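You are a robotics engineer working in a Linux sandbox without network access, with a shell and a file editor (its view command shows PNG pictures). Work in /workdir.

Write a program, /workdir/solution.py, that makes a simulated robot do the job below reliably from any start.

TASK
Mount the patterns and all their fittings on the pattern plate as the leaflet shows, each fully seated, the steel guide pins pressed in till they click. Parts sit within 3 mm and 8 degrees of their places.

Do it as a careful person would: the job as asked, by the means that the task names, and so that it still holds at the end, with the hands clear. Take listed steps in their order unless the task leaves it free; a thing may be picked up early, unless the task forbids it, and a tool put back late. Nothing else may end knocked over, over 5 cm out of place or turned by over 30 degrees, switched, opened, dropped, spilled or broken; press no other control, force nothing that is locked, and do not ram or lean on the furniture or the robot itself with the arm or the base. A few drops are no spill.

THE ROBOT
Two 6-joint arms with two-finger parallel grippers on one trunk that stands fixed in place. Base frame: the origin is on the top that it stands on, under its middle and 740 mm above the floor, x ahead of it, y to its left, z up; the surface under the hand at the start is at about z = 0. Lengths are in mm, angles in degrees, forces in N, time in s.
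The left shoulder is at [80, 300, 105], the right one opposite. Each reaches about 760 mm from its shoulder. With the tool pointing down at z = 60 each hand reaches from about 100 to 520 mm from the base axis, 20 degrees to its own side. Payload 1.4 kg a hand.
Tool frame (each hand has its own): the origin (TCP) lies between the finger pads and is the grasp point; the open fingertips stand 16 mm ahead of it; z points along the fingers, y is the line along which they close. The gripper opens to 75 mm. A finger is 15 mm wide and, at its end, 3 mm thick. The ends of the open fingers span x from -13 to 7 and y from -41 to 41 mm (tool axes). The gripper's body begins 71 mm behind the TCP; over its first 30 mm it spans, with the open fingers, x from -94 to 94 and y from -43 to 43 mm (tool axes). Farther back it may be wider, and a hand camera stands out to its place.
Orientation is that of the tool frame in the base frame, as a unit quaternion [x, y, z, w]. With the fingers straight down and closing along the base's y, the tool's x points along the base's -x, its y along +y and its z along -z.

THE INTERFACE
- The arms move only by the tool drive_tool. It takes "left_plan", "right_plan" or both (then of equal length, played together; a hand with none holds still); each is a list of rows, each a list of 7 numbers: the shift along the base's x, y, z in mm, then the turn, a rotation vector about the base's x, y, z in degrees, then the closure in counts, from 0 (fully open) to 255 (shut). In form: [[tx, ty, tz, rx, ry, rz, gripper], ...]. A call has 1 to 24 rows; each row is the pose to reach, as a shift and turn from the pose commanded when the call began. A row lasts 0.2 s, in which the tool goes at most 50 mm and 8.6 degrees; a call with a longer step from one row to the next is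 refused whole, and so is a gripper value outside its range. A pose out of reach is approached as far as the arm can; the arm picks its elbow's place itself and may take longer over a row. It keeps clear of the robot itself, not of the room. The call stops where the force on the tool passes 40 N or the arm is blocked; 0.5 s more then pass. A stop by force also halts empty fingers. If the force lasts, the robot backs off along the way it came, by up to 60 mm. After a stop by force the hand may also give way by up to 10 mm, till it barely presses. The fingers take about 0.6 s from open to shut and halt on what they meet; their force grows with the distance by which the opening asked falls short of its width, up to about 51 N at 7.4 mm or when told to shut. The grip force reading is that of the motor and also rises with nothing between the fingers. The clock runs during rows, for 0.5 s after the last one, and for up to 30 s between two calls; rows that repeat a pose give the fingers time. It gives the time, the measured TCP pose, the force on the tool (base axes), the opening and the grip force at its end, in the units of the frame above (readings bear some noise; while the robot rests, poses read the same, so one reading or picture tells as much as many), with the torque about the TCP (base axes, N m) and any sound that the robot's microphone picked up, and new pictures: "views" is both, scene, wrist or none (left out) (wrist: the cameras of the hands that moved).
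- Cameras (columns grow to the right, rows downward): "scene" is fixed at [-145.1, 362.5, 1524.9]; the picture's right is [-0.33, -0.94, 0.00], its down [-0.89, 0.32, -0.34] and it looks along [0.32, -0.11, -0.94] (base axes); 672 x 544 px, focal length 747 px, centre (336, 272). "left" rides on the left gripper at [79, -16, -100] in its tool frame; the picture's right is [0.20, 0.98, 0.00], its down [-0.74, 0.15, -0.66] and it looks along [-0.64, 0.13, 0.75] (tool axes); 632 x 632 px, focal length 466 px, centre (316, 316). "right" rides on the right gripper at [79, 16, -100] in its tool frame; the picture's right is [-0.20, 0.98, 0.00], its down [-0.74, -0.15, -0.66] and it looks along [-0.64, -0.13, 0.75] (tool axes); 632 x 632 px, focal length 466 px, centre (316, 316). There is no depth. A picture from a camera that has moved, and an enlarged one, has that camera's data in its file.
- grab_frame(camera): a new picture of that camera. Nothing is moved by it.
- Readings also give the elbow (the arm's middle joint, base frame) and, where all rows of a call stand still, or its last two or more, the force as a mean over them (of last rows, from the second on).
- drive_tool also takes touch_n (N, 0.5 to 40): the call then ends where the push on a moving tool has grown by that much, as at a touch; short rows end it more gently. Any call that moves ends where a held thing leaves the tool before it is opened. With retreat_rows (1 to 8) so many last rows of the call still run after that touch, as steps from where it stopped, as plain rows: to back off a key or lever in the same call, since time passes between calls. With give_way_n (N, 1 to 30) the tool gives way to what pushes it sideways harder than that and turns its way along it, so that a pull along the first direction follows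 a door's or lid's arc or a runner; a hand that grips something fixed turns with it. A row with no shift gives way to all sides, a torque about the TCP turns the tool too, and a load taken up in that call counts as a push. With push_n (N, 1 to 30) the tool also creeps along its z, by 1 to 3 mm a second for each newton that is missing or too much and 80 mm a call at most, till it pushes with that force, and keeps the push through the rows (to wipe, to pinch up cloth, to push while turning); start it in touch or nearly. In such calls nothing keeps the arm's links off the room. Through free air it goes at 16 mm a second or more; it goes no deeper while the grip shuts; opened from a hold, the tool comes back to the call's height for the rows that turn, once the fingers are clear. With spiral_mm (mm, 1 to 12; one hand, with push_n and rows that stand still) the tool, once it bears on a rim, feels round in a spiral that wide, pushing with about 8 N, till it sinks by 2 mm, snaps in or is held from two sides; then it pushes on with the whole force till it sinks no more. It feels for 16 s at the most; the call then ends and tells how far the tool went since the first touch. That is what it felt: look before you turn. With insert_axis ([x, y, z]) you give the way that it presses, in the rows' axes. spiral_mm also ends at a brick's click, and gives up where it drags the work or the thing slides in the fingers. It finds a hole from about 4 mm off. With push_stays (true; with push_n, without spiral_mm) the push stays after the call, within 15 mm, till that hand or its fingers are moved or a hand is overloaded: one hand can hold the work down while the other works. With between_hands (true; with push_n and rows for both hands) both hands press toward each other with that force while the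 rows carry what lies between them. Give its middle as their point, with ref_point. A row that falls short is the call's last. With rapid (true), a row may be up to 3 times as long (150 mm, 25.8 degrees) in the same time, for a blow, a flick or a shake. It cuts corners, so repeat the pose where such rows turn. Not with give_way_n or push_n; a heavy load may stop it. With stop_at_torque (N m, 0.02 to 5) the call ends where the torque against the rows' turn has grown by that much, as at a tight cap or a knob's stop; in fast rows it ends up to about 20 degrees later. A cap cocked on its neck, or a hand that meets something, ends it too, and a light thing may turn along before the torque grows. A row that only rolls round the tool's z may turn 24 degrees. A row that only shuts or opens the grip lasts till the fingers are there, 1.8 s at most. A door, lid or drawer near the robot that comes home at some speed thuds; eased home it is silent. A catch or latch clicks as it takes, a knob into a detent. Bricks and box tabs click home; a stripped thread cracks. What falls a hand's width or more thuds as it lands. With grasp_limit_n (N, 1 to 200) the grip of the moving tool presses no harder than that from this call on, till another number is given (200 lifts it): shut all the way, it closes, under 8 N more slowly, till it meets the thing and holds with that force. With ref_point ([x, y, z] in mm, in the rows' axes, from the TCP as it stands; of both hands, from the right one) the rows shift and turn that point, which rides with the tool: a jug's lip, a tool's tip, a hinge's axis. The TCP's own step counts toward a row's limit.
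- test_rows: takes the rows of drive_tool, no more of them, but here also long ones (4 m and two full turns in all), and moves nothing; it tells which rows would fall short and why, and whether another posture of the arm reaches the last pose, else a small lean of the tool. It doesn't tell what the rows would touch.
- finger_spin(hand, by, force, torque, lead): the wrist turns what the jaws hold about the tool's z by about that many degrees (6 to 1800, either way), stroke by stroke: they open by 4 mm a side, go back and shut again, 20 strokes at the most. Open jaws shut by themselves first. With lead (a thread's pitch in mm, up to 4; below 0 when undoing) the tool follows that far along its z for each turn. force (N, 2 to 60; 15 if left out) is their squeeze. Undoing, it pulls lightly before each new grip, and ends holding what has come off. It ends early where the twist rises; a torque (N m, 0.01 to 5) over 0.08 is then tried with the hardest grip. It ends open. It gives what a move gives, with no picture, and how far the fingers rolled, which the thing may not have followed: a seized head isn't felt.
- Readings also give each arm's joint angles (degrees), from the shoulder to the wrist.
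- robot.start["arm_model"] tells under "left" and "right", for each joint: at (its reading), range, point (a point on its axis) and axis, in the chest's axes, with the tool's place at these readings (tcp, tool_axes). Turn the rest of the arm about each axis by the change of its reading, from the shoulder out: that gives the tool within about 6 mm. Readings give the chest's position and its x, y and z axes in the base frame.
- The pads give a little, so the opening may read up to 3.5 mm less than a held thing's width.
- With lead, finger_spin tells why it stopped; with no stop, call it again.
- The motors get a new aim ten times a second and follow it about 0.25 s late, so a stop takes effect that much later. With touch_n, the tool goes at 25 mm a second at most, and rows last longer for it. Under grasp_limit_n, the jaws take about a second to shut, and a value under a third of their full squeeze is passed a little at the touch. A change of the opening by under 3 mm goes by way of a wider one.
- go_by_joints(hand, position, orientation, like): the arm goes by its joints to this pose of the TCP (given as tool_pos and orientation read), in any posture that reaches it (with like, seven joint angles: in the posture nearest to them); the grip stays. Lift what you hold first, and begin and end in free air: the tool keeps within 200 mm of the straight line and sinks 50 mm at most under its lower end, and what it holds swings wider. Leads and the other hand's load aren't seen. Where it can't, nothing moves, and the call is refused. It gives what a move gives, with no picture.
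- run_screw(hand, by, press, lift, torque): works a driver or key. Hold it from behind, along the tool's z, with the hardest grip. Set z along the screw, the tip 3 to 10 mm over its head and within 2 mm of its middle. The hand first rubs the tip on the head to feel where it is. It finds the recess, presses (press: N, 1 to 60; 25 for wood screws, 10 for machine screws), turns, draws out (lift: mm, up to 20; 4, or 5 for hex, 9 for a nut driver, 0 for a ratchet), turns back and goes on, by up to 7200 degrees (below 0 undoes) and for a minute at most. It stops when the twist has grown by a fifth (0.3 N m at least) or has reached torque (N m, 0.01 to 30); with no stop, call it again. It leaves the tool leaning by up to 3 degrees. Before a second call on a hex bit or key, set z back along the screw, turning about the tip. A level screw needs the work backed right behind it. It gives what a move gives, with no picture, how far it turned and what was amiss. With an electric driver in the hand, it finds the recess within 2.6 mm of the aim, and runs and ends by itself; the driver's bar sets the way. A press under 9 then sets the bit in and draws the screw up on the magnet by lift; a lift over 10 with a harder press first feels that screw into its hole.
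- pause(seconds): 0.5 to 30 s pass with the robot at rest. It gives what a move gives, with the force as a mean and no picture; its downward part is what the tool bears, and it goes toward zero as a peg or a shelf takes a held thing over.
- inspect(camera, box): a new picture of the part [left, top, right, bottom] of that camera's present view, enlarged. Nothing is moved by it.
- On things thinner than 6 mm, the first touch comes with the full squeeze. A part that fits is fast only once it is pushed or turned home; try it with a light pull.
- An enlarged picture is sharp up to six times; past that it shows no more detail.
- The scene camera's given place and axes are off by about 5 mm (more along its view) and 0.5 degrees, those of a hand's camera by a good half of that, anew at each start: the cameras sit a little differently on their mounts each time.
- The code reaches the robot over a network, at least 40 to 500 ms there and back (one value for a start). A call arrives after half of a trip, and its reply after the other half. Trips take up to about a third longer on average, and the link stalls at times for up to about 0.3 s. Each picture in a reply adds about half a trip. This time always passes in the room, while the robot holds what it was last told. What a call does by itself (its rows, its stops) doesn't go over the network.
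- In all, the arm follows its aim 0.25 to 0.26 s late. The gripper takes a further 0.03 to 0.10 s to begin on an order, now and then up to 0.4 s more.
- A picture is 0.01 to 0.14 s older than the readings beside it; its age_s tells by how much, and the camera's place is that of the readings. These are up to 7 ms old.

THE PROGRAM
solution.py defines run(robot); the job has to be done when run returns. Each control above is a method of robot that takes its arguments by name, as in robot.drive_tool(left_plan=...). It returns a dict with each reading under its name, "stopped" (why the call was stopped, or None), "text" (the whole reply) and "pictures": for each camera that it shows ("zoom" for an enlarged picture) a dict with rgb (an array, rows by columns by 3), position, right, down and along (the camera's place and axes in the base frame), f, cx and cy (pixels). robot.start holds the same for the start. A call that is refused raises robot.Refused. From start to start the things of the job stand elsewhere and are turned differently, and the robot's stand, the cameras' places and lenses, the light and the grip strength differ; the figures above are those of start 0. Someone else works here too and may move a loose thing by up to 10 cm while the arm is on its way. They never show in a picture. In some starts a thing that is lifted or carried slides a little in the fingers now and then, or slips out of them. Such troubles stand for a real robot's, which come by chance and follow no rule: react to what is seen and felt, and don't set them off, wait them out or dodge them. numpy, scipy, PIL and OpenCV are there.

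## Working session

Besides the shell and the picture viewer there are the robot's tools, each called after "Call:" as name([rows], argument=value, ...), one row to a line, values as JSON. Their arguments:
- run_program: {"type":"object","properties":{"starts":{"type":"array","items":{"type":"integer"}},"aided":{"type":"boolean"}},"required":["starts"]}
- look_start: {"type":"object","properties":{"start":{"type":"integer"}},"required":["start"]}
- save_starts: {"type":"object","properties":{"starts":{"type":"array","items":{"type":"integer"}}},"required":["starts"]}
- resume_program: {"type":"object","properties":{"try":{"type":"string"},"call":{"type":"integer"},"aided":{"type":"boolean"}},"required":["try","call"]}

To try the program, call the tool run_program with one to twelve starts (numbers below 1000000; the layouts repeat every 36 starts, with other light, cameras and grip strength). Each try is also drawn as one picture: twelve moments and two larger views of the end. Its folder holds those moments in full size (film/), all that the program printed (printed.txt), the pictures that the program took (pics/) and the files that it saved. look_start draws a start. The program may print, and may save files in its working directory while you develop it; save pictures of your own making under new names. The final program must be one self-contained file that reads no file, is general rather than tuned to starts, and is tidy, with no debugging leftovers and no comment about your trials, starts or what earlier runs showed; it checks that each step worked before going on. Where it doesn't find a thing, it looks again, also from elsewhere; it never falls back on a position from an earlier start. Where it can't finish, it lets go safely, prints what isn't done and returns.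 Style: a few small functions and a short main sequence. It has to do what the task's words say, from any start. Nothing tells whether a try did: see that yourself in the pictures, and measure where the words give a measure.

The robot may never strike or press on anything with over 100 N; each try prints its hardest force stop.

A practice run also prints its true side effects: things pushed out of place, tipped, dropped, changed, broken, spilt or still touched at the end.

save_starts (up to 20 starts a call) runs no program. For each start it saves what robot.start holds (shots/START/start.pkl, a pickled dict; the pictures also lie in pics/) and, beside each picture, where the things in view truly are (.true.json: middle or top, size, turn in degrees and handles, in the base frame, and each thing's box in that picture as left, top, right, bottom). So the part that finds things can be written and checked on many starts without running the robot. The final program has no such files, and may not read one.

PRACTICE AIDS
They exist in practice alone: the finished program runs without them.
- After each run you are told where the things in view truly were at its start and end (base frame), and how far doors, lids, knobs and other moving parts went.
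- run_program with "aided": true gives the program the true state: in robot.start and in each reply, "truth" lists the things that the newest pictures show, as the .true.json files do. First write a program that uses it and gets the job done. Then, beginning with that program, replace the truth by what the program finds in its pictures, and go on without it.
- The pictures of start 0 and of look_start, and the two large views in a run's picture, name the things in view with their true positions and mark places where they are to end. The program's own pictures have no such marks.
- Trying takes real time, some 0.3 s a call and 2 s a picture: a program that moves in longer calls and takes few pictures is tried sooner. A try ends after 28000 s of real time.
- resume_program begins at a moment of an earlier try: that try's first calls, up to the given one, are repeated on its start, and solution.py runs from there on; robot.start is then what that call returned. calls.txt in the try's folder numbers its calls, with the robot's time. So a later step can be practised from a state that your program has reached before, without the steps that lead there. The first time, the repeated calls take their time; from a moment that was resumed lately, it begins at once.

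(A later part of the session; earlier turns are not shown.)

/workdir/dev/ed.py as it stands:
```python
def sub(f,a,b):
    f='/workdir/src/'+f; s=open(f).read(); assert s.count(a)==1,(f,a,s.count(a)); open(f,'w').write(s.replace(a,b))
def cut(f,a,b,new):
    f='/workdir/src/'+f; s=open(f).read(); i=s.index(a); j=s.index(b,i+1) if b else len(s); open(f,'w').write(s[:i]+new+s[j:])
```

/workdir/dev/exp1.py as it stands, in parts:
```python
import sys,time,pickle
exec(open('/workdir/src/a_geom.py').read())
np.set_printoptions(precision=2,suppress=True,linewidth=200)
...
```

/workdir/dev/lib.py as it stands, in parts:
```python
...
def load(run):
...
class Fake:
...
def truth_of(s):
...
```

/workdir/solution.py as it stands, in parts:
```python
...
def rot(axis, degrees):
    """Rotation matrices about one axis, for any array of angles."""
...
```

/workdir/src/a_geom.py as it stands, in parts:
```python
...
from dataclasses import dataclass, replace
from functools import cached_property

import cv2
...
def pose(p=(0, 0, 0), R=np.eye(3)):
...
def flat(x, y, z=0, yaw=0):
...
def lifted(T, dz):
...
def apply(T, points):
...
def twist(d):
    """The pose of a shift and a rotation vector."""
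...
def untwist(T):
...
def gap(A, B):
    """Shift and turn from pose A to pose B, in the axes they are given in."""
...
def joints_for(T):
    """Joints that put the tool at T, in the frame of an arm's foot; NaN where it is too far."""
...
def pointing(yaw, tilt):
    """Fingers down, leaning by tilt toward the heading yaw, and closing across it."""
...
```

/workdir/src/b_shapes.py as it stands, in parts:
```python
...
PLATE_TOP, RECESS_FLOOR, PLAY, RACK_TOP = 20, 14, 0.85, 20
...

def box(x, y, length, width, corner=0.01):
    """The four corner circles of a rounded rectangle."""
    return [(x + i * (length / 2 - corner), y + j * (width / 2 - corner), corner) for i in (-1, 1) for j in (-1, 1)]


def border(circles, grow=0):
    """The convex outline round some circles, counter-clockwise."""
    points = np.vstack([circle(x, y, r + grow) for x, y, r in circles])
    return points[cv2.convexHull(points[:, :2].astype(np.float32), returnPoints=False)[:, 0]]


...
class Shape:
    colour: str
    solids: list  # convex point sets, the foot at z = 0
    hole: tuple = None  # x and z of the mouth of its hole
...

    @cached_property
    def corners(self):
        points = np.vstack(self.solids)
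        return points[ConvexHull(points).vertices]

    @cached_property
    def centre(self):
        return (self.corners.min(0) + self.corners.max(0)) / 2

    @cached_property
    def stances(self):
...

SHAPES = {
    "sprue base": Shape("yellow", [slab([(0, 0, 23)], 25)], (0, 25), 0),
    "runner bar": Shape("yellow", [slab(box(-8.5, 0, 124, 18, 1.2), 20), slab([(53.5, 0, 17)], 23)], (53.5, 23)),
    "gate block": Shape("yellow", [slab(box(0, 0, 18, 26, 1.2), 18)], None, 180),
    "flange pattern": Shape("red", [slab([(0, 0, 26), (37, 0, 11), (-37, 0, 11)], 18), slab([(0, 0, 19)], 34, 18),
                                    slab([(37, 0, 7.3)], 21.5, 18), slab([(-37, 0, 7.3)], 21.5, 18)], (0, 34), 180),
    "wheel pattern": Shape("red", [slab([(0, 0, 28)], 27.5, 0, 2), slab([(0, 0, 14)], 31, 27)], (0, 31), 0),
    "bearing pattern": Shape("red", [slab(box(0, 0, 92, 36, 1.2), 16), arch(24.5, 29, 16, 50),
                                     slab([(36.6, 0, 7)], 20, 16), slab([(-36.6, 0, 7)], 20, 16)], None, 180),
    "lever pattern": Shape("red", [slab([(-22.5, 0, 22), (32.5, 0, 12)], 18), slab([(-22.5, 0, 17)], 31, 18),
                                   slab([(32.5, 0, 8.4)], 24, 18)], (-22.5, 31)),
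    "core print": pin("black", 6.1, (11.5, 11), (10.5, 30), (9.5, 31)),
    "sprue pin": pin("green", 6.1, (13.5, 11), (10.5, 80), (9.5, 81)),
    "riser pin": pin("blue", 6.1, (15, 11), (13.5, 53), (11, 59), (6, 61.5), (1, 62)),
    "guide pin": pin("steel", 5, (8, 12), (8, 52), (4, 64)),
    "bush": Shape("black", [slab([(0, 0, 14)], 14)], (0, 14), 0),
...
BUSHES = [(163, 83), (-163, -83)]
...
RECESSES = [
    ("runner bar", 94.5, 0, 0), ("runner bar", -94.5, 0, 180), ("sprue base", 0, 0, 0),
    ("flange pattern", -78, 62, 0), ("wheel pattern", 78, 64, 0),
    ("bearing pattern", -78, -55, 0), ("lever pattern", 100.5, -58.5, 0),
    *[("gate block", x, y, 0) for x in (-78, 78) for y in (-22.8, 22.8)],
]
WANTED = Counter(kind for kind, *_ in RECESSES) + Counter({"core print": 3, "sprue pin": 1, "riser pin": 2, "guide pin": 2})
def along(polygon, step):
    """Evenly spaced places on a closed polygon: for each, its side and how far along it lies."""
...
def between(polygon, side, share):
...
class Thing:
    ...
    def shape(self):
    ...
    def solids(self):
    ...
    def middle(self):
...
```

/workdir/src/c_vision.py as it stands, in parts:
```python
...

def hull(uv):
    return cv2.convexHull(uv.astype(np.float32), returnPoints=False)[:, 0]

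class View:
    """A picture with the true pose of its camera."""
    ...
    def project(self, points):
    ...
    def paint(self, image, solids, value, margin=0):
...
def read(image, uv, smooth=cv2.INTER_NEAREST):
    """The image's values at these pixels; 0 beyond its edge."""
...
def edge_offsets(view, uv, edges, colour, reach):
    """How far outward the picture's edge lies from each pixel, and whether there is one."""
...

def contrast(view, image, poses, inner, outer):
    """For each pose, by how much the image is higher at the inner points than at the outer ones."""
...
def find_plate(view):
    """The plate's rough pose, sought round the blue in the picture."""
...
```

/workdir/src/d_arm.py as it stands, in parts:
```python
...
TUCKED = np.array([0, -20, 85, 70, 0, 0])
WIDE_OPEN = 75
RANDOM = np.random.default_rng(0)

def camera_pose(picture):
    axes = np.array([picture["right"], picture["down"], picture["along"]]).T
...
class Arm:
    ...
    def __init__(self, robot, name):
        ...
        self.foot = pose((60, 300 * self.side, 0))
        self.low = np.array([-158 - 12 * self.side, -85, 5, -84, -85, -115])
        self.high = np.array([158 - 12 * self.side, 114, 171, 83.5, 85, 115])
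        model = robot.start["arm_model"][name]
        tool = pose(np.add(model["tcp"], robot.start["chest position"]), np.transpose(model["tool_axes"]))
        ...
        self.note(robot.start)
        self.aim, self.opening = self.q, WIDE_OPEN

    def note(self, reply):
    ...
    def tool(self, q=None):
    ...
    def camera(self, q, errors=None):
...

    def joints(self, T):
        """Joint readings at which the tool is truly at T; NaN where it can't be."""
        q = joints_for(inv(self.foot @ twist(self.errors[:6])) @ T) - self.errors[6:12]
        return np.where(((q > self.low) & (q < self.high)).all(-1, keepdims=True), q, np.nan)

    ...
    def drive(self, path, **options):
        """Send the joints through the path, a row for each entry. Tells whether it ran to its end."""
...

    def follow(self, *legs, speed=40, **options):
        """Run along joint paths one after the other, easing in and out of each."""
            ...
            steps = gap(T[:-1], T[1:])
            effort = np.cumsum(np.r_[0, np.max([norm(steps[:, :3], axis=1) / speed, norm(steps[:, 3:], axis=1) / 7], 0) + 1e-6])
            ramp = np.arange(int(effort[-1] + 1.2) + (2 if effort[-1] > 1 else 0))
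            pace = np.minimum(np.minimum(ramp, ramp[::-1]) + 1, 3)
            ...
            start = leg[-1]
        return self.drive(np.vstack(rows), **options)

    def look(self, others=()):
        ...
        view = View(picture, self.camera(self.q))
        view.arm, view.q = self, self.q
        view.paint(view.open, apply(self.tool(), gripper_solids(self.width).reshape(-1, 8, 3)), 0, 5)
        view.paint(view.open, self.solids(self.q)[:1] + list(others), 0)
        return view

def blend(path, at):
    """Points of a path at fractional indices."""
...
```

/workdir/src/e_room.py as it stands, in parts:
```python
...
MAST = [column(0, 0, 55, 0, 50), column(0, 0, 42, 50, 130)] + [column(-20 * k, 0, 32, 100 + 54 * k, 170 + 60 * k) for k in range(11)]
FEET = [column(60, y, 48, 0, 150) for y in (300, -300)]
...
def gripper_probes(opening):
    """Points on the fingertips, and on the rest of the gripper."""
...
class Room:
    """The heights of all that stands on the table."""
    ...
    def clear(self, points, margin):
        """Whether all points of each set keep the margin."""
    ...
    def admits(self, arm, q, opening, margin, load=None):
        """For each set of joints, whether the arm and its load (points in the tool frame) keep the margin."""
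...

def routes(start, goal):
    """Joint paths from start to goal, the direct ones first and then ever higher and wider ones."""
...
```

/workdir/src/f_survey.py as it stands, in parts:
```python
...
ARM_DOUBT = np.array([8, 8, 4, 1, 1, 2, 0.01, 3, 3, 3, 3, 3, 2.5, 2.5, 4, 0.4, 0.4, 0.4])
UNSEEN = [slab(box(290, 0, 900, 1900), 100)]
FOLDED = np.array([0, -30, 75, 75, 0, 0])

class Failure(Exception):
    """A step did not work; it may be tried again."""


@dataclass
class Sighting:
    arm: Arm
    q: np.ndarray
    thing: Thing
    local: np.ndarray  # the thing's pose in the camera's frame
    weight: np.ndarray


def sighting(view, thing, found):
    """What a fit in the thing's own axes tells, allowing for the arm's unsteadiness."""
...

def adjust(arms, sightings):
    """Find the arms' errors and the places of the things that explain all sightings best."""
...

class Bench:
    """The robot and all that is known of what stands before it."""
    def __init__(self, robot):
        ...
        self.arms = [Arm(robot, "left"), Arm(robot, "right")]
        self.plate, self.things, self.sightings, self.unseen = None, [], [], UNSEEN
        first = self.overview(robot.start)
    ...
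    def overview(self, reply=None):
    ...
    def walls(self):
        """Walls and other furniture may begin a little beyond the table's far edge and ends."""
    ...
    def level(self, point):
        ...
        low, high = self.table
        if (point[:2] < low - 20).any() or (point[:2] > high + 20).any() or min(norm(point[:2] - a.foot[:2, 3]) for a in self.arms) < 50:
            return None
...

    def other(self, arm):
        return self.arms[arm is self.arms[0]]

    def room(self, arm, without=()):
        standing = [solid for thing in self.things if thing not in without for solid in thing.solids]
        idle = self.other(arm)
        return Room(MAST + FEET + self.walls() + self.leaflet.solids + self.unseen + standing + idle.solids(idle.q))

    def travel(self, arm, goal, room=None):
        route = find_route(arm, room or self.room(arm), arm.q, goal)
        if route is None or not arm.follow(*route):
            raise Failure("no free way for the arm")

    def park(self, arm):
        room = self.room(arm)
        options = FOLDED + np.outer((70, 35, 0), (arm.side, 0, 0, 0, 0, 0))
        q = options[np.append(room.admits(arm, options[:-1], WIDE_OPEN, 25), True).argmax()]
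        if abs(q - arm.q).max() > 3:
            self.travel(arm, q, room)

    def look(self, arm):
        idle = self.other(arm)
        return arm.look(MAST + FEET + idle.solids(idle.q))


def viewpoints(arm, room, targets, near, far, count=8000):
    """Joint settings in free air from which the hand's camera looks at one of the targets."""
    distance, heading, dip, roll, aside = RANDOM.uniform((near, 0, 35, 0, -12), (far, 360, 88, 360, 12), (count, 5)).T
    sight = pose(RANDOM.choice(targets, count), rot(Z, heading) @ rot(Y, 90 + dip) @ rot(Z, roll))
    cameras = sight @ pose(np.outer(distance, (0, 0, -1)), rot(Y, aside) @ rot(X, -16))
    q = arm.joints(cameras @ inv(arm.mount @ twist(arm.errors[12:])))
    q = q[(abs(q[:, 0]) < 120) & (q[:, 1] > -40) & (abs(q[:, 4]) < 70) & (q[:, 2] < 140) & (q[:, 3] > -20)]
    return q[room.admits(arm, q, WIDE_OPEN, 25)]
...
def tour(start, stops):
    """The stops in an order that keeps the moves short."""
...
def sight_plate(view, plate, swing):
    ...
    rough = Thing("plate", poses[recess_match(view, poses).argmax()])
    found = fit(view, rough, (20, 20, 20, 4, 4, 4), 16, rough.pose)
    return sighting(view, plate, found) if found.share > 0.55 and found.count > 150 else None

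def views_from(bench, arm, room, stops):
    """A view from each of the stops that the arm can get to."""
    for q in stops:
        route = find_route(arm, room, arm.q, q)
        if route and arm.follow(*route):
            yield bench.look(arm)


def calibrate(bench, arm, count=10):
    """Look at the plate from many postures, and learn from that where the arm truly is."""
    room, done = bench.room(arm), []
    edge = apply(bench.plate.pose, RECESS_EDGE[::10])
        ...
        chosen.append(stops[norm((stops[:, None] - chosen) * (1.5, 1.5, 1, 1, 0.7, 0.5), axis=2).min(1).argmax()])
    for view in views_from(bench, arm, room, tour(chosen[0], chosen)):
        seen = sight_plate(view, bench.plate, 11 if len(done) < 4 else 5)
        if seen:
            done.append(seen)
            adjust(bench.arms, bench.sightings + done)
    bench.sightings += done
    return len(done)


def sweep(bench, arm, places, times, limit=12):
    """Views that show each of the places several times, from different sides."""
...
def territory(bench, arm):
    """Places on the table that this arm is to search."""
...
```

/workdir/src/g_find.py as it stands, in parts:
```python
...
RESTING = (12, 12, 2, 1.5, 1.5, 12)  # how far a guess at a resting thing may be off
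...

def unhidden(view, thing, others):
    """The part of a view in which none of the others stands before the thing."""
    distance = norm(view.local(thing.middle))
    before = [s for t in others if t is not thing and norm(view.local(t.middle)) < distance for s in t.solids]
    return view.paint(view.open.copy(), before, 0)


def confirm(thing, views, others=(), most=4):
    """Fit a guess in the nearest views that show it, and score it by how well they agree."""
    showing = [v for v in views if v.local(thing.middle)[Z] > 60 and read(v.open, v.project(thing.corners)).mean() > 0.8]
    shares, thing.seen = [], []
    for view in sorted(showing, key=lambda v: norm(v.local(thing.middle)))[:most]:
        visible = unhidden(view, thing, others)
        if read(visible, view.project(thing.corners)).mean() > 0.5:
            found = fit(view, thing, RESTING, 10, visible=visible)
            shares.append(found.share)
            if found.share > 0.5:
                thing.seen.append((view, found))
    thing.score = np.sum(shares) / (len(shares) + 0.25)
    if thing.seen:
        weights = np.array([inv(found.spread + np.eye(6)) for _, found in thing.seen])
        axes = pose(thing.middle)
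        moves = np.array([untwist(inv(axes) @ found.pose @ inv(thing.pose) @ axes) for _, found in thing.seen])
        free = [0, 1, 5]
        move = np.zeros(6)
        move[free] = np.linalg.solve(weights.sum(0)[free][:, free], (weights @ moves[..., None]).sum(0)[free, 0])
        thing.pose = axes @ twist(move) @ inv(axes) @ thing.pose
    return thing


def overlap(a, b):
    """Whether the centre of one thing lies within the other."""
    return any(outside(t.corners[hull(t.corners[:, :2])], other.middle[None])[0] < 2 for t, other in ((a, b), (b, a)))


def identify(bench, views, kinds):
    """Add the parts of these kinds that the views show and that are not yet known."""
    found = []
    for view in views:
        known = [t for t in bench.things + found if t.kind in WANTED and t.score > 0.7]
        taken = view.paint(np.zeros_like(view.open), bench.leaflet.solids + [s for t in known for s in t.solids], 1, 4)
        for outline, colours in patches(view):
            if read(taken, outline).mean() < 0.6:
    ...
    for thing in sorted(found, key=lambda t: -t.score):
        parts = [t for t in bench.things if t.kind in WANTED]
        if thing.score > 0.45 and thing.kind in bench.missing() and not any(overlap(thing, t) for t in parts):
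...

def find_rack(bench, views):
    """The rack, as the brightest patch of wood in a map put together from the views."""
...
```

```bash
cd /workdir && cat > dev/t1.py <<'E'
exec(open('/workdir/dev/ed.py').read())
cut('c_vision.py','@dataclass\nclass Fit:','def contrast(','''def unhidden(view, thing, others):
    """Where a thing's outline can be seen: neither behind one of the others nor against its own colour."""
    distance = np.inf if thing.kind in ("plate", "rack") else norm(view.local(thing.middle))
    hiding = [t for t in others if t is not thing and t.kind not in ("plate", "rack")
              and (norm(view.local(t.middle)) < distance or t.shape.colour == thing.shape.colour)]
    mask = view.paint(view.open.copy(), [solid for t in hiding for solid in t.solids], 0)
    return cv2.erode(mask, np.ones((5, 5)), borderValue=0)


def edge_pulls(view, thing, visible, reach, axes):
    """For each visible point of a thing's outline: how a move of the thing shifts it, and where the edge lies."""
    edges = (plate_edges if thing.kind == "plate" else part_edges)(view, thing)
    points = apply(thing.pose, edges.points)
    if not len(points):
        return np.zeros((0, 10))
    uv, local = view.project(points), view.local(points)
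    offset, found = edge_offsets(view, uv, edges, "blue" if thing.kind == "plate" else thing.shape.colour, reach)
    counted = edges.coloured | (thing.shape.colour == "steel")
    pull = np.c_[edges.outward, -(edges.outward * local[:, :2]).sum(1) / local[:, Z]] * view.focal / local[:, 2:]
    pull = pull @ view.camera[:3, :3].T @ axes[:3, :3]
    rows = np.c_[pull, np.radians(np.cross(apply(inv(axes), points), pull)), offset, found & (counted | (reach < 6)),
                 counted, np.maximum(1, 0.5 * view.focal / local[:, Z])]
    return rows[(read(visible, uv) > 0) & (local[:, Z] > 30)]


@dataclass
class Fit:
    move: np.ndarray
    share: float  # of the visible outline that lies on an edge in the picture
    count: int
    spread: np.ndarray  # covariance of shift and turn


def fit(view, things, sigma, reach, axes=None, others=()):
    """The move that puts the outlines of some things, together, onto the edges in the picture.

    sigma tells how far they may be off, as shift and turn in the frame `axes`.
    """
    axes = pose(things[0].middle) if axes is None else axes
    masks = [unhidden(view, thing, others) for thing in things]
    prior, moved, move = np.diag(1 / np.square(sigma, dtype=float)), np.zeros(6), np.eye(4)
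    for reach in [*np.geomspace(reach, 2, 2 + int(np.log2(reach))), 2]:
        rows = np.vstack([edge_pulls(view, replace(t, pose=move @ t.pose), m, reach, axes) for t, m in zip(things, masks)])
        if len(rows) < 8:
            return Fit(np.eye(4), 0, 0, inv(prior))
        J, (offset, found, counted, tolerance) = rows[:, :6], rows[:, 6:].T
        step = np.zeros(6)
        for scale in np.maximum(reach / np.array([1, 2, 3, 4, 4]), 0.6):
            weight = found / (1 + ((offset - J @ step) / scale) ** 2) ** 2 / (2 * scale) ** 2
            information = J.T @ (J * weight[:, None]) + prior
            step = np.linalg.solve(information, J.T @ (weight * offset) - prior @ moved)
        moved += step
        move = axes @ twist(moved) @ inv(axes)
    on_edge = found * (abs(offset - J @ step) < tolerance)
    return Fit(move, on_edge @ counted / max(counted.sum(), 1), int(on_edge.sum()), inv(information))


''')
cut('g_find.py','def unhidden(','def overlap(','''def showing(view, thing, others):
    """How much of a thing a view shows."""
    if view.local(thing.middle)[Z] < 60:
        return 0
    uv = view.project(thing.corners)
    return read(view.open, uv).mean() > 0.4 and read(unhidden(view, thing, others), uv).mean()


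def confirm(thing, views, others=(), reach=10):
    """Slide and turn a resting thing to where the nearest views show it, and score how well they agree."""
    nearest = sorted(views, key=lambda view: norm(view.local(thing.middle)))
    fits = [fit(view, [thing], RESTING, reach, others=others) for view in islice((v for v in nearest if showing(v, thing, others) > 0.7), 4)]
    thing.score = sum(found.share for found in fits) / (len(fits) + 0.25)
    fits = [found for found in fits if found.share > 0.5]
    if fits:
        axes, free = pose(thing.middle), [X, Y, 5]
        weights = np.array([inv(found.spread + np.eye(6))[free][:, free] for found in fits])
        moves = np.array([untwist(inv(axes) @ found.move @ axes)[free] for found in fits])
        x, y, turn = np.linalg.solve(weights.sum(0), np.einsum("nij,nj->i", weights, moves))
        thing.pose = axes @ flat(x, y, 0, turn) @ inv(axes) @ thing.pose
    return thing


''')
sub('a_geom.py','from functools import cached_property\n','from functools import cache, cached_property\nfrom itertools import islice, product\n')
cut('f_survey.py','def sighting(','def adjust(','')
cut('f_survey.py','    found = fit(view, rough,','def views_from','''    found = fit(view, [rough], (20, 20, 20, 4, 4, 4), 16, rough.pose)
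    if found.share < 0.6 or found.count < 150:
        return None
    local = inv(view.camera) @ found.move @ rough.pose
    unsteady = untwist(inv(local) @ twist(np.diag([0.25] * 3 + [0.05] * 3)) @ local)
    return Sighting(view.arm, view.q, local, np.linalg.cholesky(inv(4 * found.spread + unsteady.T @ unsteady)).T)


''')
sub('f_survey.py','''    thing: Thing
    local: np.ndarray  # the thing's pose in the camera's frame
''','''    local: np.ndarray  # the plate's pose in the camera's frame
''')
cut('f_survey.py','def adjust(','class Bench:','''def adjust(arms, plate, sightings):
    """Find the arms' errors and the plate's place that explain all sightings best."""
    q, weights = np.array([s.q for s in sightings]), np.array([s.weight for s in sightings])
    measured, doubt = inv([s.local for s in sightings]), np.r_[ARM_DOUBT, ARM_DOUBT, 30, 30, 10]

    def misfit(x):
        cameras = np.zeros((len(q), 4, 4))
        for k, arm in enumerate(arms):
            own = [s.arm is arm for s in sightings]
            cameras[own] = arm.camera(q[own], x[18 * k:18 * k + 18])
        errors = untwist(measured @ inv(cameras) @ plate.pose @ flat(*x[36:38], 0, x[38]))
        return np.r_[(weights @ errors[..., None]).ravel(), x / doubt]

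    start = np.r_[arms[0].errors, arms[1].errors, 0, 0, 0]
    x = least_squares(misfit, start, x_scale=doubt, loss="soft_l1", f_scale=2.5, max_nfev=12).x
    arms[0].errors, arms[1].errors = x[:18], x[18:36]
    plate.pose = plate.pose @ flat(*x[36:38], 0, x[38])


''')
sub('f_survey.py','adjust(bench.arms, bench.sightings + done)','adjust(bench.arms, bench.plate, bench.sightings + done)')
sub('d_arm.py','''            effort = np.cumsum(np.r_[0, np.max([norm(steps[:, :3], axis=1) / speed, norm(steps[:, 3:], axis=1) / 7], 0) + 1e-6])
''','''            loads = [norm(steps[:, :3], axis=1) / speed, norm(steps[:, 3:], axis=1) / 7, abs(np.diff(dense, axis=0)).max(1) / 7]
            effort = np.cumsum(np.r_[0, np.max(loads, 0) + 1e-6])
''')
sub('d_arm.py','''        return self.drive(np.vstack(rows), **options)
''','''        return self.drive(np.vstack(rows + [start] * rest), **options)

    def glide(self, T, keep=1, **options):
        """Move the tool straight to T, keeping a share of the lead that the aim has over the joints."""
        here, shares = self.tool(), np.linspace(0, 1, 6)[1:, None]
        steps = gap(here, T) * shares
        path = self.joints(pose(here[:3, 3] + steps[:, :3], twist(steps)[:, :3, :3] @ here[:3, :3]), 0)
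        if np.isnan(path).any() or not self.follow(path + (self.aim - self.q) * (1 - shares * (1 - keep)), **{"rest": 0, **options}):
            raise Failure("the hand was stopped short")

    def grip(self, opening):
        self.opening = opening
        self.drive(np.array([self.aim] * 2))
''')
sub('d_arm.py','def follow(self, *legs, speed=40, **options):','def follow(self, *legs, speed=40, rest=2, **options):')
sub('d_arm.py','''    def joints(self, T):''','''    def joints(self, T, spare=3):''')
sub('d_arm.py','((q > self.low) & (q < self.high))','((q > self.low + spare) & (q < self.high - spare))')
sub('d_arm.py','''        self.low = np.array([-158 - 12 * self.side, -85, 5, -84, -85, -115])
        self.high = np.array([158 - 12 * self.side, 114, 171, 83.5, 85, 115])
''','''        self.low = np.array([-160 - 12 * self.side, -88, 8, -86, -87, -117])
        self.high = np.array([160 - 12 * self.side, 116, 173, 86, 87, 117])
''')
cut('f_survey.py','class Failure(','@dataclass','')
sub('d_arm.py','def camera_pose(','''class Failure(Exception):
    """A step did not work; it may be tried again."""


def camera_pose(''')
E
python3 dev/t1.py; python3 - <<'E'
import pickle
s=pickle.load(open('/workdir/shots/0/start.pkl','rb'))
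for j in s['arm_model']['left']['joints'] if 'joints' in s['arm_model']['left'] else [s['arm_model']['left']]: print(j)
E
```

```text
{'at': [0.36, 25.56, 0.0, 76.29, 80.5, 89.64, 0.4], 'range': [[-148.0, 173.0], [-88.0, 118.0], [0.0, 0.0], [2.0, 175.0], [-88.0, 88.0], [2.0, 178.0], [-118.0, 118.0]], 'point': [[60.0, 300.0, -40.9], [80.0, 299.9, 0.0], [80.0, 299.9, 0.0], [193.9, 299.1, 238.2], [446.0, 297.6, 246.7], [482.4, 297.4, 171.1], [441.5, 297.4, 137.4]], 'axis': [[0.0, 0.0, -1.0], [0.0062, 1.0, 0.0], [0.0, 0.0, 0.0], [0.0062, 1.0, 0.0], [0.0062, 1.0, 0.0], [0.9991, -0.0062, -0.0409], [0.0409, 0.006, 0.9991]], 'slides': [False, False, False, False, False, False, False], 'tcp': [392.2, 296.6, 8.4], 'tool_axes': [[-0.9992, -0.0007, 0.0409], [-0.001, 1.0, -0.006], [-0.0409, -0.006, -0.9991]]}
```

```bash
cd /workdir && cat > dev/t1.py <<'E'
exec(open('/workdir/dev/ed.py').read())
cut('e_room.py','def routes(',None,'''def routes(arm, start, goal):
    """Joint paths from start to goal, the low ones first and then ever higher and wider ones."""
    def raised(q, share):
        return q + share * (TUCKED - q) * (0, 1, 1, 1, 0.5, 0)

    yield [goal]
    ends = arm.tool(np.array([start, goal]))
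    for rise in (0, 20, 45, 80):
        yield [*arm.joints(lifted(ends, ends[:, Z, 3].max() + rise - ends[:, Z, 3])), goal]
    for share in (0.1, 0.2, 0.35, 0.6, 1):
        yield [raised((start + goal) / 2, share), goal]
        yield [raised(start, share), raised(goal, share), goal]
    for _ in range(40):
        yield [raised(q, RANDOM.uniform(0.1, 1)) + RANDOM.normal(0, (8, 8, 8, 8, 20, 20)) for q in (start, goal)] + [goal]


def find_route(arm, room, goal, load=None):
    """The corners of a path that keeps well clear of everything once it has left its ends."""
    for margin, leeway in ((16, 5), (8, 5), (3, 5), (8, 30), (8, 70)):
        for route in routes(arm, arm.q, goal):
            corners = np.vstack([arm.q, route])
            if not ((corners[1:-1] > arm.low) & (corners[1:-1] < arm.high)).all():
                continue
            lengths = np.r_[0, np.cumsum(abs(np.diff(corners, axis=0)) @ (9, 8, 6, 4, 3, 1.5) + 1)]
            path = blend(corners, np.interp(np.arange(0, lengths[-1], 18), lengths, np.arange(len(corners))))
            place = arm.tool(path)[:, :3, 3]
            gone, left = norm(place - place[0], axis=1), norm(place - place[-1], axis=1)
            checked = ((gone > leeway) | (place[:, Z] < place[0, Z] - 5)) & (left > 5)
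            near = np.minimum(gone, left) < 30
            if room.admits(arm, path[checked & ~near], arm.opening, margin, load).all() \\
                    and room.admits(arm, path[checked & near], arm.opening, 2, load).all():
                return corners[1:]
    raise Failure("no free way for the arm")
''')
cut('f_survey.py','    def other(self, arm):','def viewpoints(','''    def other(self, arm):
        return self.arms[arm is self.arms[0]]

    def room(self, arm=None, without=None):
        """All that an arm must keep clear of, the other arm at its rest included."""
        standing = [solid for thing in self.things if thing is not without for solid in thing.solids]
        idle = self.other(arm).solids(self.other(arm).rest) if arm else []
        return Room(MAST + FEET + self.walls() + self.leaflet.solids + self.unseen + standing + idle)

    def travel(self, arm, goal, room=None):
        """Bring an arm to a joint setting, with the other one out of its way."""
        if goal is not arm.rest:
            self.park(self.other(arm))
        load = arm.held and apply(arm.hold, arm.held.shape.probes)
        if not arm.follow(find_route(arm, room or self.room(arm, arm.held), goal, load)):
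            raise Failure("the arm was stopped on its way")

    def park(self, arm):
        if abs(arm.rest - arm.q).max() > 8:
            self.travel(arm, arm.rest)

    def choose_rest(self, arm, swings):
        """Let the arm rest folded up, swung outward by the first of these angles for which there is room."""
        options = FOLDED + np.outer(swings, (arm.side, 0, 0, 0, 0, 0))
        arm.rest = options[np.append(Room(self.walls()).admits(arm, options[:-1], WIDE_OPEN, 25), True).argmax()]

    def look(self, arm):
        idle = self.other(arm)
        return arm.look(MAST + FEET + idle.solids(idle.q))


''')
cut('f_survey.py','def views_from(','def calibrate(','''def views_from(bench, arm, room, stops):
    """A view from each of the stops that the arm can get to."""
    for q in stops:
        try:
            bench.travel(arm, q, room)
        except Failure:
            continue
        yield bench.look(arm)


''')
sub('f_survey.py','''    for view in views_from(bench, arm, room, tour(chosen[0], chosen)):
''','''    for view in views_from(bench, arm, room, tour(chosen[0], chosen)):
        views.append(view)
''')
sub('f_survey.py','room, done = bench.room(arm), []','room, done, views = bench.room(arm), [], []')
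sub('f_survey.py','''    return len(done)
''','''    for view in views:
        view.camera = arm.camera(view.q)
    return views
''')
sub('f_survey.py','(point[:2] < low - 20).any() or (point[:2] > high + 20).any()','(point[:2] < low - 40).any() or (point[:2] > high + 40).any()')
sub('d_arm.py','''        self.aim, self.opening = self.q, WIDE_OPEN
''','''        self.aim, self.rest, self.opening = self.q, self.q, WIDE_OPEN
        self.held, self.hold = None, None  # the thing in the hand, and its pose in the tool frame
''')
sub('d_arm.py','''        view.arm, view.q = self, self.q
''','''        view.arm, view.q = self, self.q
        if self.held:
            self.held.pose = self.tool() @ self.hold
''')
sub('b_shapes.py','''    @cached_property
    def stances(self):''','''    @cached_property
    def probes(self):
        """Its corners, and points round its foot."""
        foot = self.corners[hull(self.corners[:, :2])] * (1, 1, 0)
        return np.vstack([self.corners[::3], between(foot, *along(foot, 6))[:0 if self.peg else None]])

    @cached_property
    def stances(self):''')
cut('c_vision.py','def hull(uv):','class View:','')
sub('b_shapes.py','def box(x, y, length','''def hull(points):
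    return cv2.convexHull(points[:, :2].astype(np.float32), returnPoints=False)[:, 0]


def box(x, y, length''')
sub('b_shapes.py','points[cv2.convexHull(points[:, :2].astype(np.float32), returnPoints=False)[:, 0]]','points[hull(points)]')
sub('g_find.py','''def find_rack(''','''def locate_plate(bench):
    """Find the plate with the fixed camera, swinging the arms aside where they hide it."""
    plates = [find_plate(bench.overview(bench.robot.start))]
    for swings in ((70, 35, 0), (0,), (105, 50), (35, 0)):
        for arm in bench.arms:
            bench.choose_rest(arm, swings)
            bench.park(arm)
        plates.append(find_plate(bench.overview()))
        if max(plate.score for plate in plates) > 0.22:
            break
    for arm in bench.arms:
        bench.choose_rest(arm, (70, 35, 0))
    return max(plates, key=lambda plate: plate.score)


def survey(bench):
    """Learn where the arms truly are, and where everything stands."""
    for arm in bench.arms:
        arm.follow(arm.q + (TUCKED - arm.q) * (0, 0.5, 0.5, 0.5, 0, 0))
    bench.plate = plate = locate_plate(bench)
    leaflet, views = inv(plate.pose) @ bench.leaflet.pose, []
    for arm in bench.arms:
        views += calibrate(bench, arm)
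        bench.leaflet.pose = plate.pose @ leaflet
        views += sweep(bench, arm, territory(bench, arm), 2)
    for view in views:
        view.camera = view.arm.camera(view.q)
    bench.mounted = [plate] + [Thing("bush", plate.pose @ flat(x, y, PLATE_TOP), PLATE_TOP) for x, y in BUSHES]
    bench.things = bench.mounted + find_rack(bench, views)
    identify(bench, views[::-1], WANTED)
    bench.unseen = []


def find_rack(''')
sub('g_find.py','''known = [t for t in bench.things + found if t.kind in WANTED and t.score > 0.7]''','''known = [t for t in bench.things + found if t.kind == "bush" or t.kind in WANTED and t.score > 0.7]''')
sub('g_find.py','''parts = [t for t in bench.things if t.kind in WANTED]''','''parts = [t for t in bench.things if t.kind not in ("plate", "rack")]''')
sub('f_survey.py','self.plate, self.things, self.sightings, self.unseen = None, [], [], UNSEEN','self.plate, self.things, self.mounted, self.sightings, self.unseen = None, [], [], [], UNSEEN')
E
python3 dev/t1.py
cat > src/h_plan.py <<'E'


# ---------------------------------------------------------------- planning

PAD = np.array([-2, 0, 10])  # the middle of the fingertips' pads
ALL_ROUND = range(0, 360, 15)
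SPARE = 14  # by how much the fingers open beyond what they take
HOVER = 45

# Where a part may be taken: x of the place, width, heights, headings of the hand, shifts along the heading.
GRIPS = {
    "sprue base": [(0, 46, (15, 18, 21), ALL_ROUND, (0,))],
    "runner bar": [(6, 18, (14.5, 17), (0, 180), (0, -14, 14)), (53.5, 34, (16, 18, 20), ALL_ROUND, (0,))],
    "gate block": [(0, 18, (14, 16), (90, 270), (0, -2, 2, -4, 4))],
    "flange pattern": [(0, 38, (26.5, 29, 31), ALL_ROUND, (0,))],
    "wheel pattern": [(0, 56, (16, 19, 22), ALL_ROUND, (0,))],
    "bearing pattern": [(0, 29, (35, 41), (0, 180), (0,)), (0, 49, (28, 30), (90, 270), (0,))],
    "lever pattern": [(-22.5, 34, (26.5, 28.5), ALL_ROUND, (0,))],
    "core print": [(0, 22, (21, 24, 27), ALL_ROUND, (0, -4, 4))],
    "sprue pin": [(0, 24, (52, 64, 40, 74), ALL_ROUND, (0, -4, 4))],
    "riser pin": [(0, 28, (40, 48, 30), ALL_ROUND, (0, -4, 4))],
    "guide pin": [(0, 16, (38, 47, 29), ALL_ROUND, (0, -4, 4))],
}


@cache
def grasps(kind):
    """All ways to hold a part: tool poses in its frame, widths, drawbacks, and which are alike by its symmetry."""
    shape, rows = SHAPES[kind], []
    tilts = [*range(-30, 41, 10), 45, 50] + [-90, -60, -50, -45, -40, 55, 60, 75, 90] * bool(shape.peg)
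    for k, (x, width, heights, headings, shifts) in enumerate(GRIPS[kind]):
        for variant, (height, shift, tilt) in enumerate(product(heights, shifts, tilts)):
            drawback = 2 * k + 0.4 * heights.index(height) + 0.25 * shifts.index(shift)
            rows += [(x, height, shift, heading, tilt, width, drawback, (k * 1000 + variant) * 360 + heading % (shape.symmetry or 1))
                     for heading in headings]
    x, height, shift, heading, tilt, width, drawback, family = np.array(rows).T
    tools = pose(np.c_[x, 0 * x, height] + rot(Z, heading)[:, :, X] * shift[:, None], pointing(heading, tilt)) @ pose(-PAD)
    itself, free = Room([solid + (0, 0, 200) for solid in shape.solids]), np.zeros(len(rows), bool)
    for w in set(width):
        free[width == w] = itself.clear(apply(lifted(tools[width == w], 200), np.vstack(gripper_probes(w + 8))), 1)
    return tools[free], width[free], drawback[free], np.unique(family[free], return_inverse=True)[1]


def effort(arm, room, thing, T, which):
    """How awkward each of the chosen grasps is with the thing at T; infinite where it can't be done."""
    tools, widths, _, _ = grasps(thing.kind)
    cost = np.full(len(tools), np.inf)
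    which = which & (abs((T @ tools)[:, Z, Y]) < 0.2) & ((T @ tools)[:, Z, Z] < -0.5)
    tools, widths = T @ tools[which], widths[which]
    q, above = arm.joints(tools), arm.joints(lifted(tools, max(HOVER, T[Z, Z] * 2 * thing.shape.centre[Z] - 10)))
    q[np.isnan(above).any(1)] = np.nan
    tight = np.full(len(q), np.inf)
    for width in set(widths):
        free = (widths == width) & ~np.isnan(q[:, 0])
        for margin, drawback in ((2, 3), (4, 1.5), (7, 0.5), (12, 0)):
            free[free] = room.admits(arm, q[free], width + SPARE, margin)
            tight[free] = drawback
    lean = np.degrees(np.arccos(-tools[:, Z, Z].clip(-1, 1)))
    limits = np.minimum(q - arm.low, arm.high - q)
    cost[which] = np.nan_to_num(tight + (lean / 30) ** 2 + ((1 - limits / (20, 20, 45, 8, 25, 15)).clip(0) ** 2).sum(1) * 4
                                + (q[:, 4] / 50) ** 2, nan=np.inf, posinf=np.inf)
    return cost


@dataclass
class Move:
    cost: float
    arm: Arm = None
    grasp: np.ndarray = None  # the tool's pose in the thing's frame
    width: float = 0
    target: np.ndarray = None  # where the thing goes
    final: bool = False


def best_move(arm, thing, taking, target, placing):
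    """The cheapest pair of like grasps for taking a thing and for setting it down at the target."""
    tools, widths, drawbacks, family = grasps(thing.kind)
    cheapest = np.full(len(tools), np.inf)
    np.minimum.at(cheapest, family, placing)
    total = taking + drawbacks + cheapest[family]
    take = total.argmin()
    place = np.where(family == family[take], placing, np.inf).argmin()
    return Move(total[take], arm, tools[take], widths[take], target @ tools[place] @ inv(tools[take]))


def kin(kind, cost, most):
    """The grasps that are like one of the cheapest."""
    _, _, drawbacks, family = grasps(kind)
    ranked = family[np.argsort(cost + drawbacks)[:np.isfinite(cost).sum()]]
    return np.isin(family, list(dict.fromkeys(ranked))[:most])


def waypoints(bench, thing, goal, count=40):
    """Poses on free parts of the table in which a thing may be set down to be taken anew."""
    room, stances = bench.room(without=thing), thing.shape.stances[:1 + (thing.pose[Z, Z] < 0.5)]
    spots = np.insert(RANDOM.uniform((150, -550), (560, 550), (3000, 2)), 2, 0, 1)
    poses = pose(spots, rot(Z, RANDOM.uniform(0, 360, len(spots)))) @ np.array(stances)[RANDOM.integers(len(stances), size=len(spots))]
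    poses = poses[room.clear(apply(poses, thing.shape.probes) * (1, 1, 0) + (0, 0, 9), 32)]
    detour = sum(norm(poses[:, :2, 3] - T[:2, 3], axis=1) ** 2 for T in (thing.pose, goal))
    return poses[np.argsort(detour * RANDOM.uniform(1, 3, len(poses)))[:count]]


def plan(bench, thing, goal):
    """The next move that brings a thing to its goal, or to where it can be taken anew."""
    rooms = {arm: bench.room(arm, thing) for arm in bench.arms}
    taking, placing = ({arm: effort(arm, rooms[arm], thing, T, True) for arm in rooms} for T in (thing.pose, goal))
    best = min((replace(best_move(arm, thing, taking[arm], goal, placing[arm]), final=True) for arm in rooms), key=lambda m: m.cost)
    if best.cost > 12:
        first_kin, second_kin = ({arm: kin(thing.kind, costs[arm], 12) for arm in rooms} for costs in (taking, placing))
        for T in waypoints(bench, thing, goal):
            there = {arm: effort(arm, rooms[arm], thing, T, first_kin[arm] | second_kin[arm]) for arm in rooms}
            first = min((best_move(arm, thing, taking[arm], T, there[arm]) for arm in rooms), key=lambda m: m.cost)
            onward = min(best_move(arm, thing, there[arm], goal, placing[arm]).cost for arm in rooms)
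            first.cost += 6 + min(onward, 30 + norm(T[:2, 3] - goal[:2, 3]) / 20)
            best = min(best, first, key=lambda m: m.cost)
    if best.cost == np.inf:
        raise Failure("no hand can take it")
    return best
E
cat > dev/plansim.py <<'E'
exec(open('/workdir/dev/lib.py').read())
def steps(b):
    P=b.plate.pose; holders={}
    for kind,x,y,turn in RECESSES: yield kind,P@flat(x,y,RECESS_FLOOR,turn)
    for pin,hs in (("core print",("flange pattern","wheel pattern","lever pattern")),("sprue pin",("sprue base",)),("riser pin",("runner bar",)),("guide pin",("bush",))):
        for h in [t for t in b.mounted if t.kind in hs]: yield pin,h.pose@flat(h.shape.hole[0],0,h.shape.hole[1]-SHAPES[pin].peg)
def simulate(b):
    for a in b.arms: b.choose_rest(a,(70,35,0))
    b.unseen=[]
    for kind,goal in steps(b):
        c=[t for t in b.things if t.kind==kind and t not in b.mounted]
        if not c: print('  none',kind); b.mounted.append(Thing(kind,goal)); b.things.append(b.mounted[-1]); continue
        t=min(c,key=lambda t:norm(t.middle-goal[:3,3])); t0=time.time(); out=f'  {kind:16s}{t.middle.round()}'+(' LYING' if t.pose[2,2]<.5 else '')
        for hop in range(4):
            try: m=plan(b,t,goal)
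            except Failure as e: out+=' FAIL'; break
            tilt=lambda T:round(np.degrees(np.arccos(-T[2,2]))*(1 if T[2,0]<0 else -1))
            out+=f' | {m.arm.name[0]} c{m.cost:.1f} w{m.width:.0f} t{tilt(t.pose@m.grasp)}/{tilt(m.target@m.grasp)}'+('' if m.final else f' via {m.target[:2,3].round()}')
            t.pose=m.target
            if m.final: break
        t.pose=goal; b.mounted.append(t); print(out,' %.1fs'%(time.time()-t0))
if __name__=='__main__':
  for s in map(int,sys.argv[1:]):
    L=load(f'013_start{s}'); b=Bench(Fake(L)); e,P=pickle.load(open(f'runs/013_start{s}/cal.pkl','rb'))
    for a,x in zip(b.arms,e): a.errors=x
    b.things=[Thing(*x) for x in pickle.load(open(f'runs/013_start{s}/things.pkl','rb'))]; b.plate=plate=b.things[0]
    b.mounted=[plate] + [Thing("bush", plate.pose @ flat(x, y, PLATE_TOP), PLATE_TOP) for x, y in BUSHES]; b.things+=b.mounted[1:]
    print('==',s,plate.pose[:2,3]); simulate(b)
E
python3 dev/plansim.py 0 3 2>&1 | tail -50
```

```text
/workdir/dev/plansim.py:17: RuntimeWarning: invalid value encountered in arccos
  tilt=lambda T:round(np.degrees(np.arccos(-T[2,2]))*(1 if T[2,0]<0 else -1))
== 0 [354.99 113.07]
  runner bar      [508. 485.  11.] | l c8.8 w18 t10/10 via [344. 512.] | l c2.2 w18 t0/0  1.4s
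  runner bar      [237. 543.  11.] | l c1.9 w18 t0/0  0.2s
  sprue base      [512.   8.  13.] | r c4.3 w46 t30/30  0.2s
  flange pattern  [280. 374.  17.] | l c0.0 w38 t0/0  0.2s
  wheel pattern   [415. 647.  16.] | l c2.2 w56 t20/20  0.2s
  bearing pattern [392. 375.  25.] | l c0.0 w29 t0/0  0.2s
  lever pattern   [627. 398.  15.] | l c11.7 w34 t45/45 via [422. 473.] | l c0.0 w34 t0/0  0.9s
  gate block      [188.  16.   9.] | l c4.2 w18 t0/0  0.2s
  gate block      [133.  -1.   9.] | l c3.6 w18 t10/10  0.1s
  gate block      [ 289. -132.    9.] | r c5.9 w18 t10/10  0.1s
  gate block      [ 600. -281.    9.] FAIL  0.5s
  core print      [ 398. -131.   16.] | l c3.5 w22 t30/30  0.4s
  core print      [129. -96.  16.] | r c2.4 w22 t20/20  0.3s
  core print      [ 362. -376.   16.] | r c0.9 w22 t0/0  0.3s
  sprue pin       [ 72. -61.  41.] | r c2.6 w24 t30/30  0.6s
  riser pin       [ 568. -180.   31.] | r c0.9 w28 t20/20  0.4s
  riser pin       [ 539. -420.   31.] | r c4.8 w28 t45/45  0.3s
  guide pin       [ 349. -112.   32.] | r c0.3 w16 t-10/-10  0.5s
  guide pin       [ 573. -365.   32.] | r c4.5 w16 t45/45  0.3s
== 3 [283.81 276.14]
  runner bar      [164. 594.  11.] | l c1.9 w18 t0/0  0.2s
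  runner bar      [441. 624.  11.] | l c3.3 w34 t0/0  0.1s
  sprue base      [634.  13.  13.] | r c20.2 w46 t50/50 via [469.  95.] | l c1.6 w46 t10/10  1.2s
  flange pattern  [ 88. 465.  17.] | l c0.1 w38 t0/0  0.1s
  wheel pattern   [ 85. 756.  16.] | l c0.9 w56 t0/0  0.2s
Traceback (most recent call last):
  File "/workdir/dev/plansim.py", line 28, in <module>
    print('==',s,plate.pose[:2,3]); simulate(b)
                                    ~~~~~~~~^^^
  File "/workdir/dev/plansim.py", line 18, in simulate
    out+=f' | {m.arm.name[0]} c{m.cost:.1f} w{m.width:.0f} t{tilt(t.pose@m.grasp)}/{tilt(m.target@m.grasp)}'+('' if m.final else f' via {m.target[:2,3].round()}')
                                                             ~~~~^^^^^^^^^^^^^^^^
  File "/workdir/dev/plansim.py", line 17, in <lambda>
    tilt=lambda T:round(np.degrees(np.arccos(-T[2,2]))*(1 if T[2,0]<0 else -1))
                  ~~~~~^^^^^^^^^^^^^^^^^^^^^^^^^^^^^^^^^^^^^^^^^^^^^^^^^^^^^^^^
ValueError: cannot convert float NaN to integer
```

```bash
cd /workdir && python3 - <<'E'
exec(open('/workdir/dev/ed.py').read())
sub('h_plan.py','''(0, -2, 2, -4, 4))],''','''(0, -2, 2, -4, 4)), (0, 26, (12, 14, 16), (0, 180), (0, -3, 3))],''')
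E
sed -i 's/np.arccos(-T\[2,2\])/np.arccos(min(1,-T[2,2]))/' dev/plansim.py
cat > dev/plan24.py <<'E'
__name__='x'; exec(open('/workdir/dev/plansim.py').read())
class R: pass
for s in map(int,sys.argv[1:]):
    r=R(); r.start=pickle.load(open(f'shots/{s}/start.pkl','rb')); b=Bench(r); T=truth_of(s)
    plate=find_plate(b.overview(r.start))
    if plate.score<.2: (x0,y0),(x1,y1)=b.table; plate=Thing('plate',flat(x0+420,(y0+y1)/2,0,-90))
    b.plate=plate; b.mounted=[plate] + [Thing("bush", plate.pose @ flat(x, y, PLATE_TOP), PLATE_TOP) for x, y in BUSHES]; b.things=list(b.mounted)
    for t in T:
        k='rack' if 'rack' in t['name'] else t['name']
        if k not in WANTED and k!='rack': continue
        sh=SHAPES[k]; lying=t.get('tilt',0)>45
        b.things.append(Thing(k,flat(*t['centre'][:2],0 if lying else t['foot_top_z'][0],t['yaw'])@sh.stances[lying]))
    print('==',s,plate.pose[:2,3],round(plate.score,2)); simulate(b)
E
python3 dev/plan24.py $(seq 0 11) > /tmp/p1.txt 2>&1 & python3 dev/plan24.py $(seq 12 23) > /tmp/p2.txt 2>&1; wait; cat /tmp/p1.txt /tmp/p2.txt > /tmp/p.txt; grep -c via /tmp/p.txt; grep -c '|' /tmp/p.txt; grep -E '==|FAIL|LYING|Error|c1[5-9]\.|c[2-9][0-9]\.' /tmp/p.txt
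```

```text
58
380
== 0 [358. 130.] 0.45
  gate block      [ 601. -269.    9.] | r c50.4 w26 t30/30 via [520. -47.] | l c46.5 w18 t30/30 via [516.  32.] | l c45.1 w18 t20/20 via [514.  42.] | l c12.4 w18 t20/20 via [517. 158.]  3.2s
== 1 [358. -74.] 0.3
  gate block      [ 637. -494.    9.] | r c16.5 w18 t40/40 via [ 449. -421.] | r c3.8 w18 t0/0  0.5s
  gate block      [ 607. -556.    9.] | r c16.7 w18 t40/40 via [ 515. -453.] | r c3.9 w18 t10/10  0.5s
== 2 [346. 114.] 0.41
== 3 [292. 270.] 0.44
== 4 [350. 195.] 0
  gate block      [493. -57.   9.] | l c16.2 w26 t30/30 via [521. 138.] | l c3.9 w18 t10/10  1.1s
  gate block      [ 585. -101.    9.] | r c16.2 w26 t30/30 via [391. -57.] | l c4.4 w18 t10/10  0.9s
  core print      [ 201. -219.   11.] LYING | r c10.6 w22 t-38/55  0.2s
== 5 [358. 170.] 0.57
  gate block      [ 647. -186.    9.] | r c20.2 w26 t40/40 via [338. -95.] | l c4.9 w18 t10/10  0.9s
== 6 [350. -95.] 0
  sprue pin       [ 551. -509.   12.] LYING | r c57.4 w24 t32/32 via [ 345. -348.] | r c10.3 w24 t47/-45  1.4s
== 7 [350. 328.] 0.51
== 8 [350.   2.] 0.37
== 9 [354. 124.] 0.5
== 10 [354. 230.] 0.43
  runner bar      [603. 680.  12.] FAIL  0.7s
== 11 [350. 150.] 0
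== 12 [344. -90.] 0.44
== 13 [346. 220.] 0.34
== 14 [356. 128.] 0.52
  gate block      [ 601. -179.    9.] | r c16.3 w26 t30/30 via [ 486. -159.] | r c4.4 w18 t10/10  1.0s
== 15 [356. 218.] 0.25
  bearing pattern [563. 607.  25.] FAIL  0.7s
  gate block      [553. -58.   9.] | r c15.7 w18 t-20/-20 via [421. -19.] | l c4.4 w18 t10/10  1.0s
  gate block      [ 646. -110.    9.] FAIL  0.3s
== 16 [344. 210.] 0.58
== 17 [350. 210.] 0
  gate block      [507. -44.   9.] | l c15.6 w26 t30/30 via [527. 248.] | l c3.7 w18 t10/10  1.0s
== 18 [344. 222.] 0.52
== 19 [344. 230.] 0.27
== 20 [246. 104.] 0.33
  gate block      [445. -72.   9.] | l c15.1 w18 t20/20 via [408.  76.] | l c4.2 w18 t0/0  0.9s
== 21 [346. -78.] 0.27
== 22 [ 348. -184.] 0.4
  sprue base      [ 676. -531.   12.] | r c19.8 w46 t50/50 via [ 415. -541.] | r c1.3 w46 t0/0  1.1s
== 23 [348. 326.] 0.26
  runner bar      [629. 594.  12.] FAIL  0.7s
```

```bash
cd /workdir && cat > dev/t1.py <<'E'
exec(open('/workdir/dev/lib.py').read())
for s in range(24):
    for t in truth_of(s):
        if t['name'] not in WANTED: continue
        c=np.array(t['centre'][:2]); f=min(((60,300),(60,-300)),key=lambda f:norm(c-f)); d=c-f
        if norm(d)>560: print(s,t['name'],c,round(norm(d)),'rel yaw',round((t['yaw']-np.degrees(np.arctan2(d[1],d[0]))+180)%360-180))
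print('reach by heading offset (rows) and tilt (cols)'); tl=[0,10,20,30,40,45,50,55]; print('   ',tl)
for h in (0,15,30,45,60,75,90):
    row=[]
    for t in tl:
        r=np.arange(400,760,2.); T=pose(np.c_[r,0*r,0*r+18],pointing(h,t))@pose(-PAD); q=joints_for(T)
        ok=(q[:,2]>16)&(abs(q[:,3])<85)&(abs(q[:,4])<85)&(abs(q[:,5])<115); q2=joints_for(lifted(T,45)); ok2=ok&(q2[:,2]>16)
        row.append('%d/%d'%(r[ok].max(),r[ok2].max()))
    print(h,row)
E
python3 dev/t1.py
```

```text
0 lever pattern [616. 411.] 567 rel yaw 141
1 sprue base [ 643. -413.] 594 rel yaw 42
1 gate block [ 637. -494.] 609 rel yaw 115
1 gate block [ 607. -556.] 604 rel yaw 66
2 core print [ 625. -292.] 565 rel yaw 45
3 sprue base [642.  -4.] 653 rel yaw -156
4 lever pattern [585. 534.] 575 rel yaw -115
4 runner bar [537. 715.] 632 rel yaw -172
4 gate block [ 585. -101.] 561 rel yaw -171
5 gate block [ 647. -186.] 598 rel yaw -3
5 core print [ 621. -121.] 589 rel yaw 122
5 sprue pin [543.  15.] 561 rel yaw 32
6 lever pattern [696. 259.] 637 rel yaw -61
7 lever pattern [609. 603.] 627 rel yaw 42
7 runner bar [504. 718.] 610 rel yaw -58
7 core print [586. -25.] 594 rel yaw 3
7 sprue pin [625.  47.] 619 rel yaw 56
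9 riser pin [ 618. -237.] 562 rel yaw 119
10 lever pattern [572. 547.] 568 rel yaw -90
10 sprue base [571. -47.] 570 rel yaw -170
10 runner bar [603. 680.] 663 rel yaw -3
12 lever pattern [674. 257.] 616 rel yaw -161
13 sprue base [584.  25.] 592 rel yaw -112
13 runner bar [619. 681.] 676 rel yaw 161
15 bearing pattern [563. 607.] 589 rel yaw 64
15 sprue base [592.  24.] 599 rel yaw -67
15 gate block [ 646. -110.] 616 rel yaw 135
16 wheel pattern [449. 751.] 596 rel yaw 1
16 sprue base [ 605. -115.] 576 rel yaw 159
16 runner bar [608. 574.] 613 rel yaw 134
17 sprue base [566. -39.] 569 rel yaw -27
17 runner bar [598. 591.] 612 rel yaw 159
17 riser pin [ 614. -110.] 586 rel yaw 116
18 sprue base [637. -48.] 630 rel yaw 101
18 runner bar [500. 714.] 604 rel yaw 176
19 wheel pattern [613. 681.] 672 rel yaw -44
19 riser pin [673.   1.] 682 rel yaw -70
21 lever pattern [632. 136.] 595 rel yaw -2
22 sprue base [ 676. -531.] 658 rel yaw -109
22 core print [ 584. -621.] 615 rel yaw 123
22 riser pin [ 658. -395.] 605 rel yaw -6
23 sprue base [ 631. -150.] 590 rel yaw 110
23 runner bar [629. 594.] 640 rel yaw 60
reach by heading offset (rows) and tilt (cols)
    [0, 10, 20, 30, 40, 45, 50, 55]
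0 ['458/450', '510/492', '556/538', '602/586', '646/632', '668/656', '688/678', '708/698']
15 ['460/450', '510/492', '554/536', '598/582', '642/628', '664/650', '684/672', '702/692']
30 ['464/454', '510/492', '548/532', '588/572', '628/614', '648/634', '666/654', '684/672']
45 ['470/460', '508/492', '540/524', '572/556', '604/590', '620/606', '636/622', '650/640']
60 ['478/468', '506/490', '530/512', '552/534', '572/556', '584/568', '594/580', '604/590']
75 ['488/478', '504/490', '516/500', '526/510', '534/518', '538/522', '540/526', '542/528']Traceback (most recent call last):
  File "/workdir/dev/t1.py", line 13, in <module>
    row.append('%d/%d'%(r[ok].max(),r[ok2].max()))
                        ~~~~~~~~~^^
    return umr_maximum(a, axis, None, out, keepdims, initial, where)
ValueError: zero-size array to reduction operation maximum which has no identity
```

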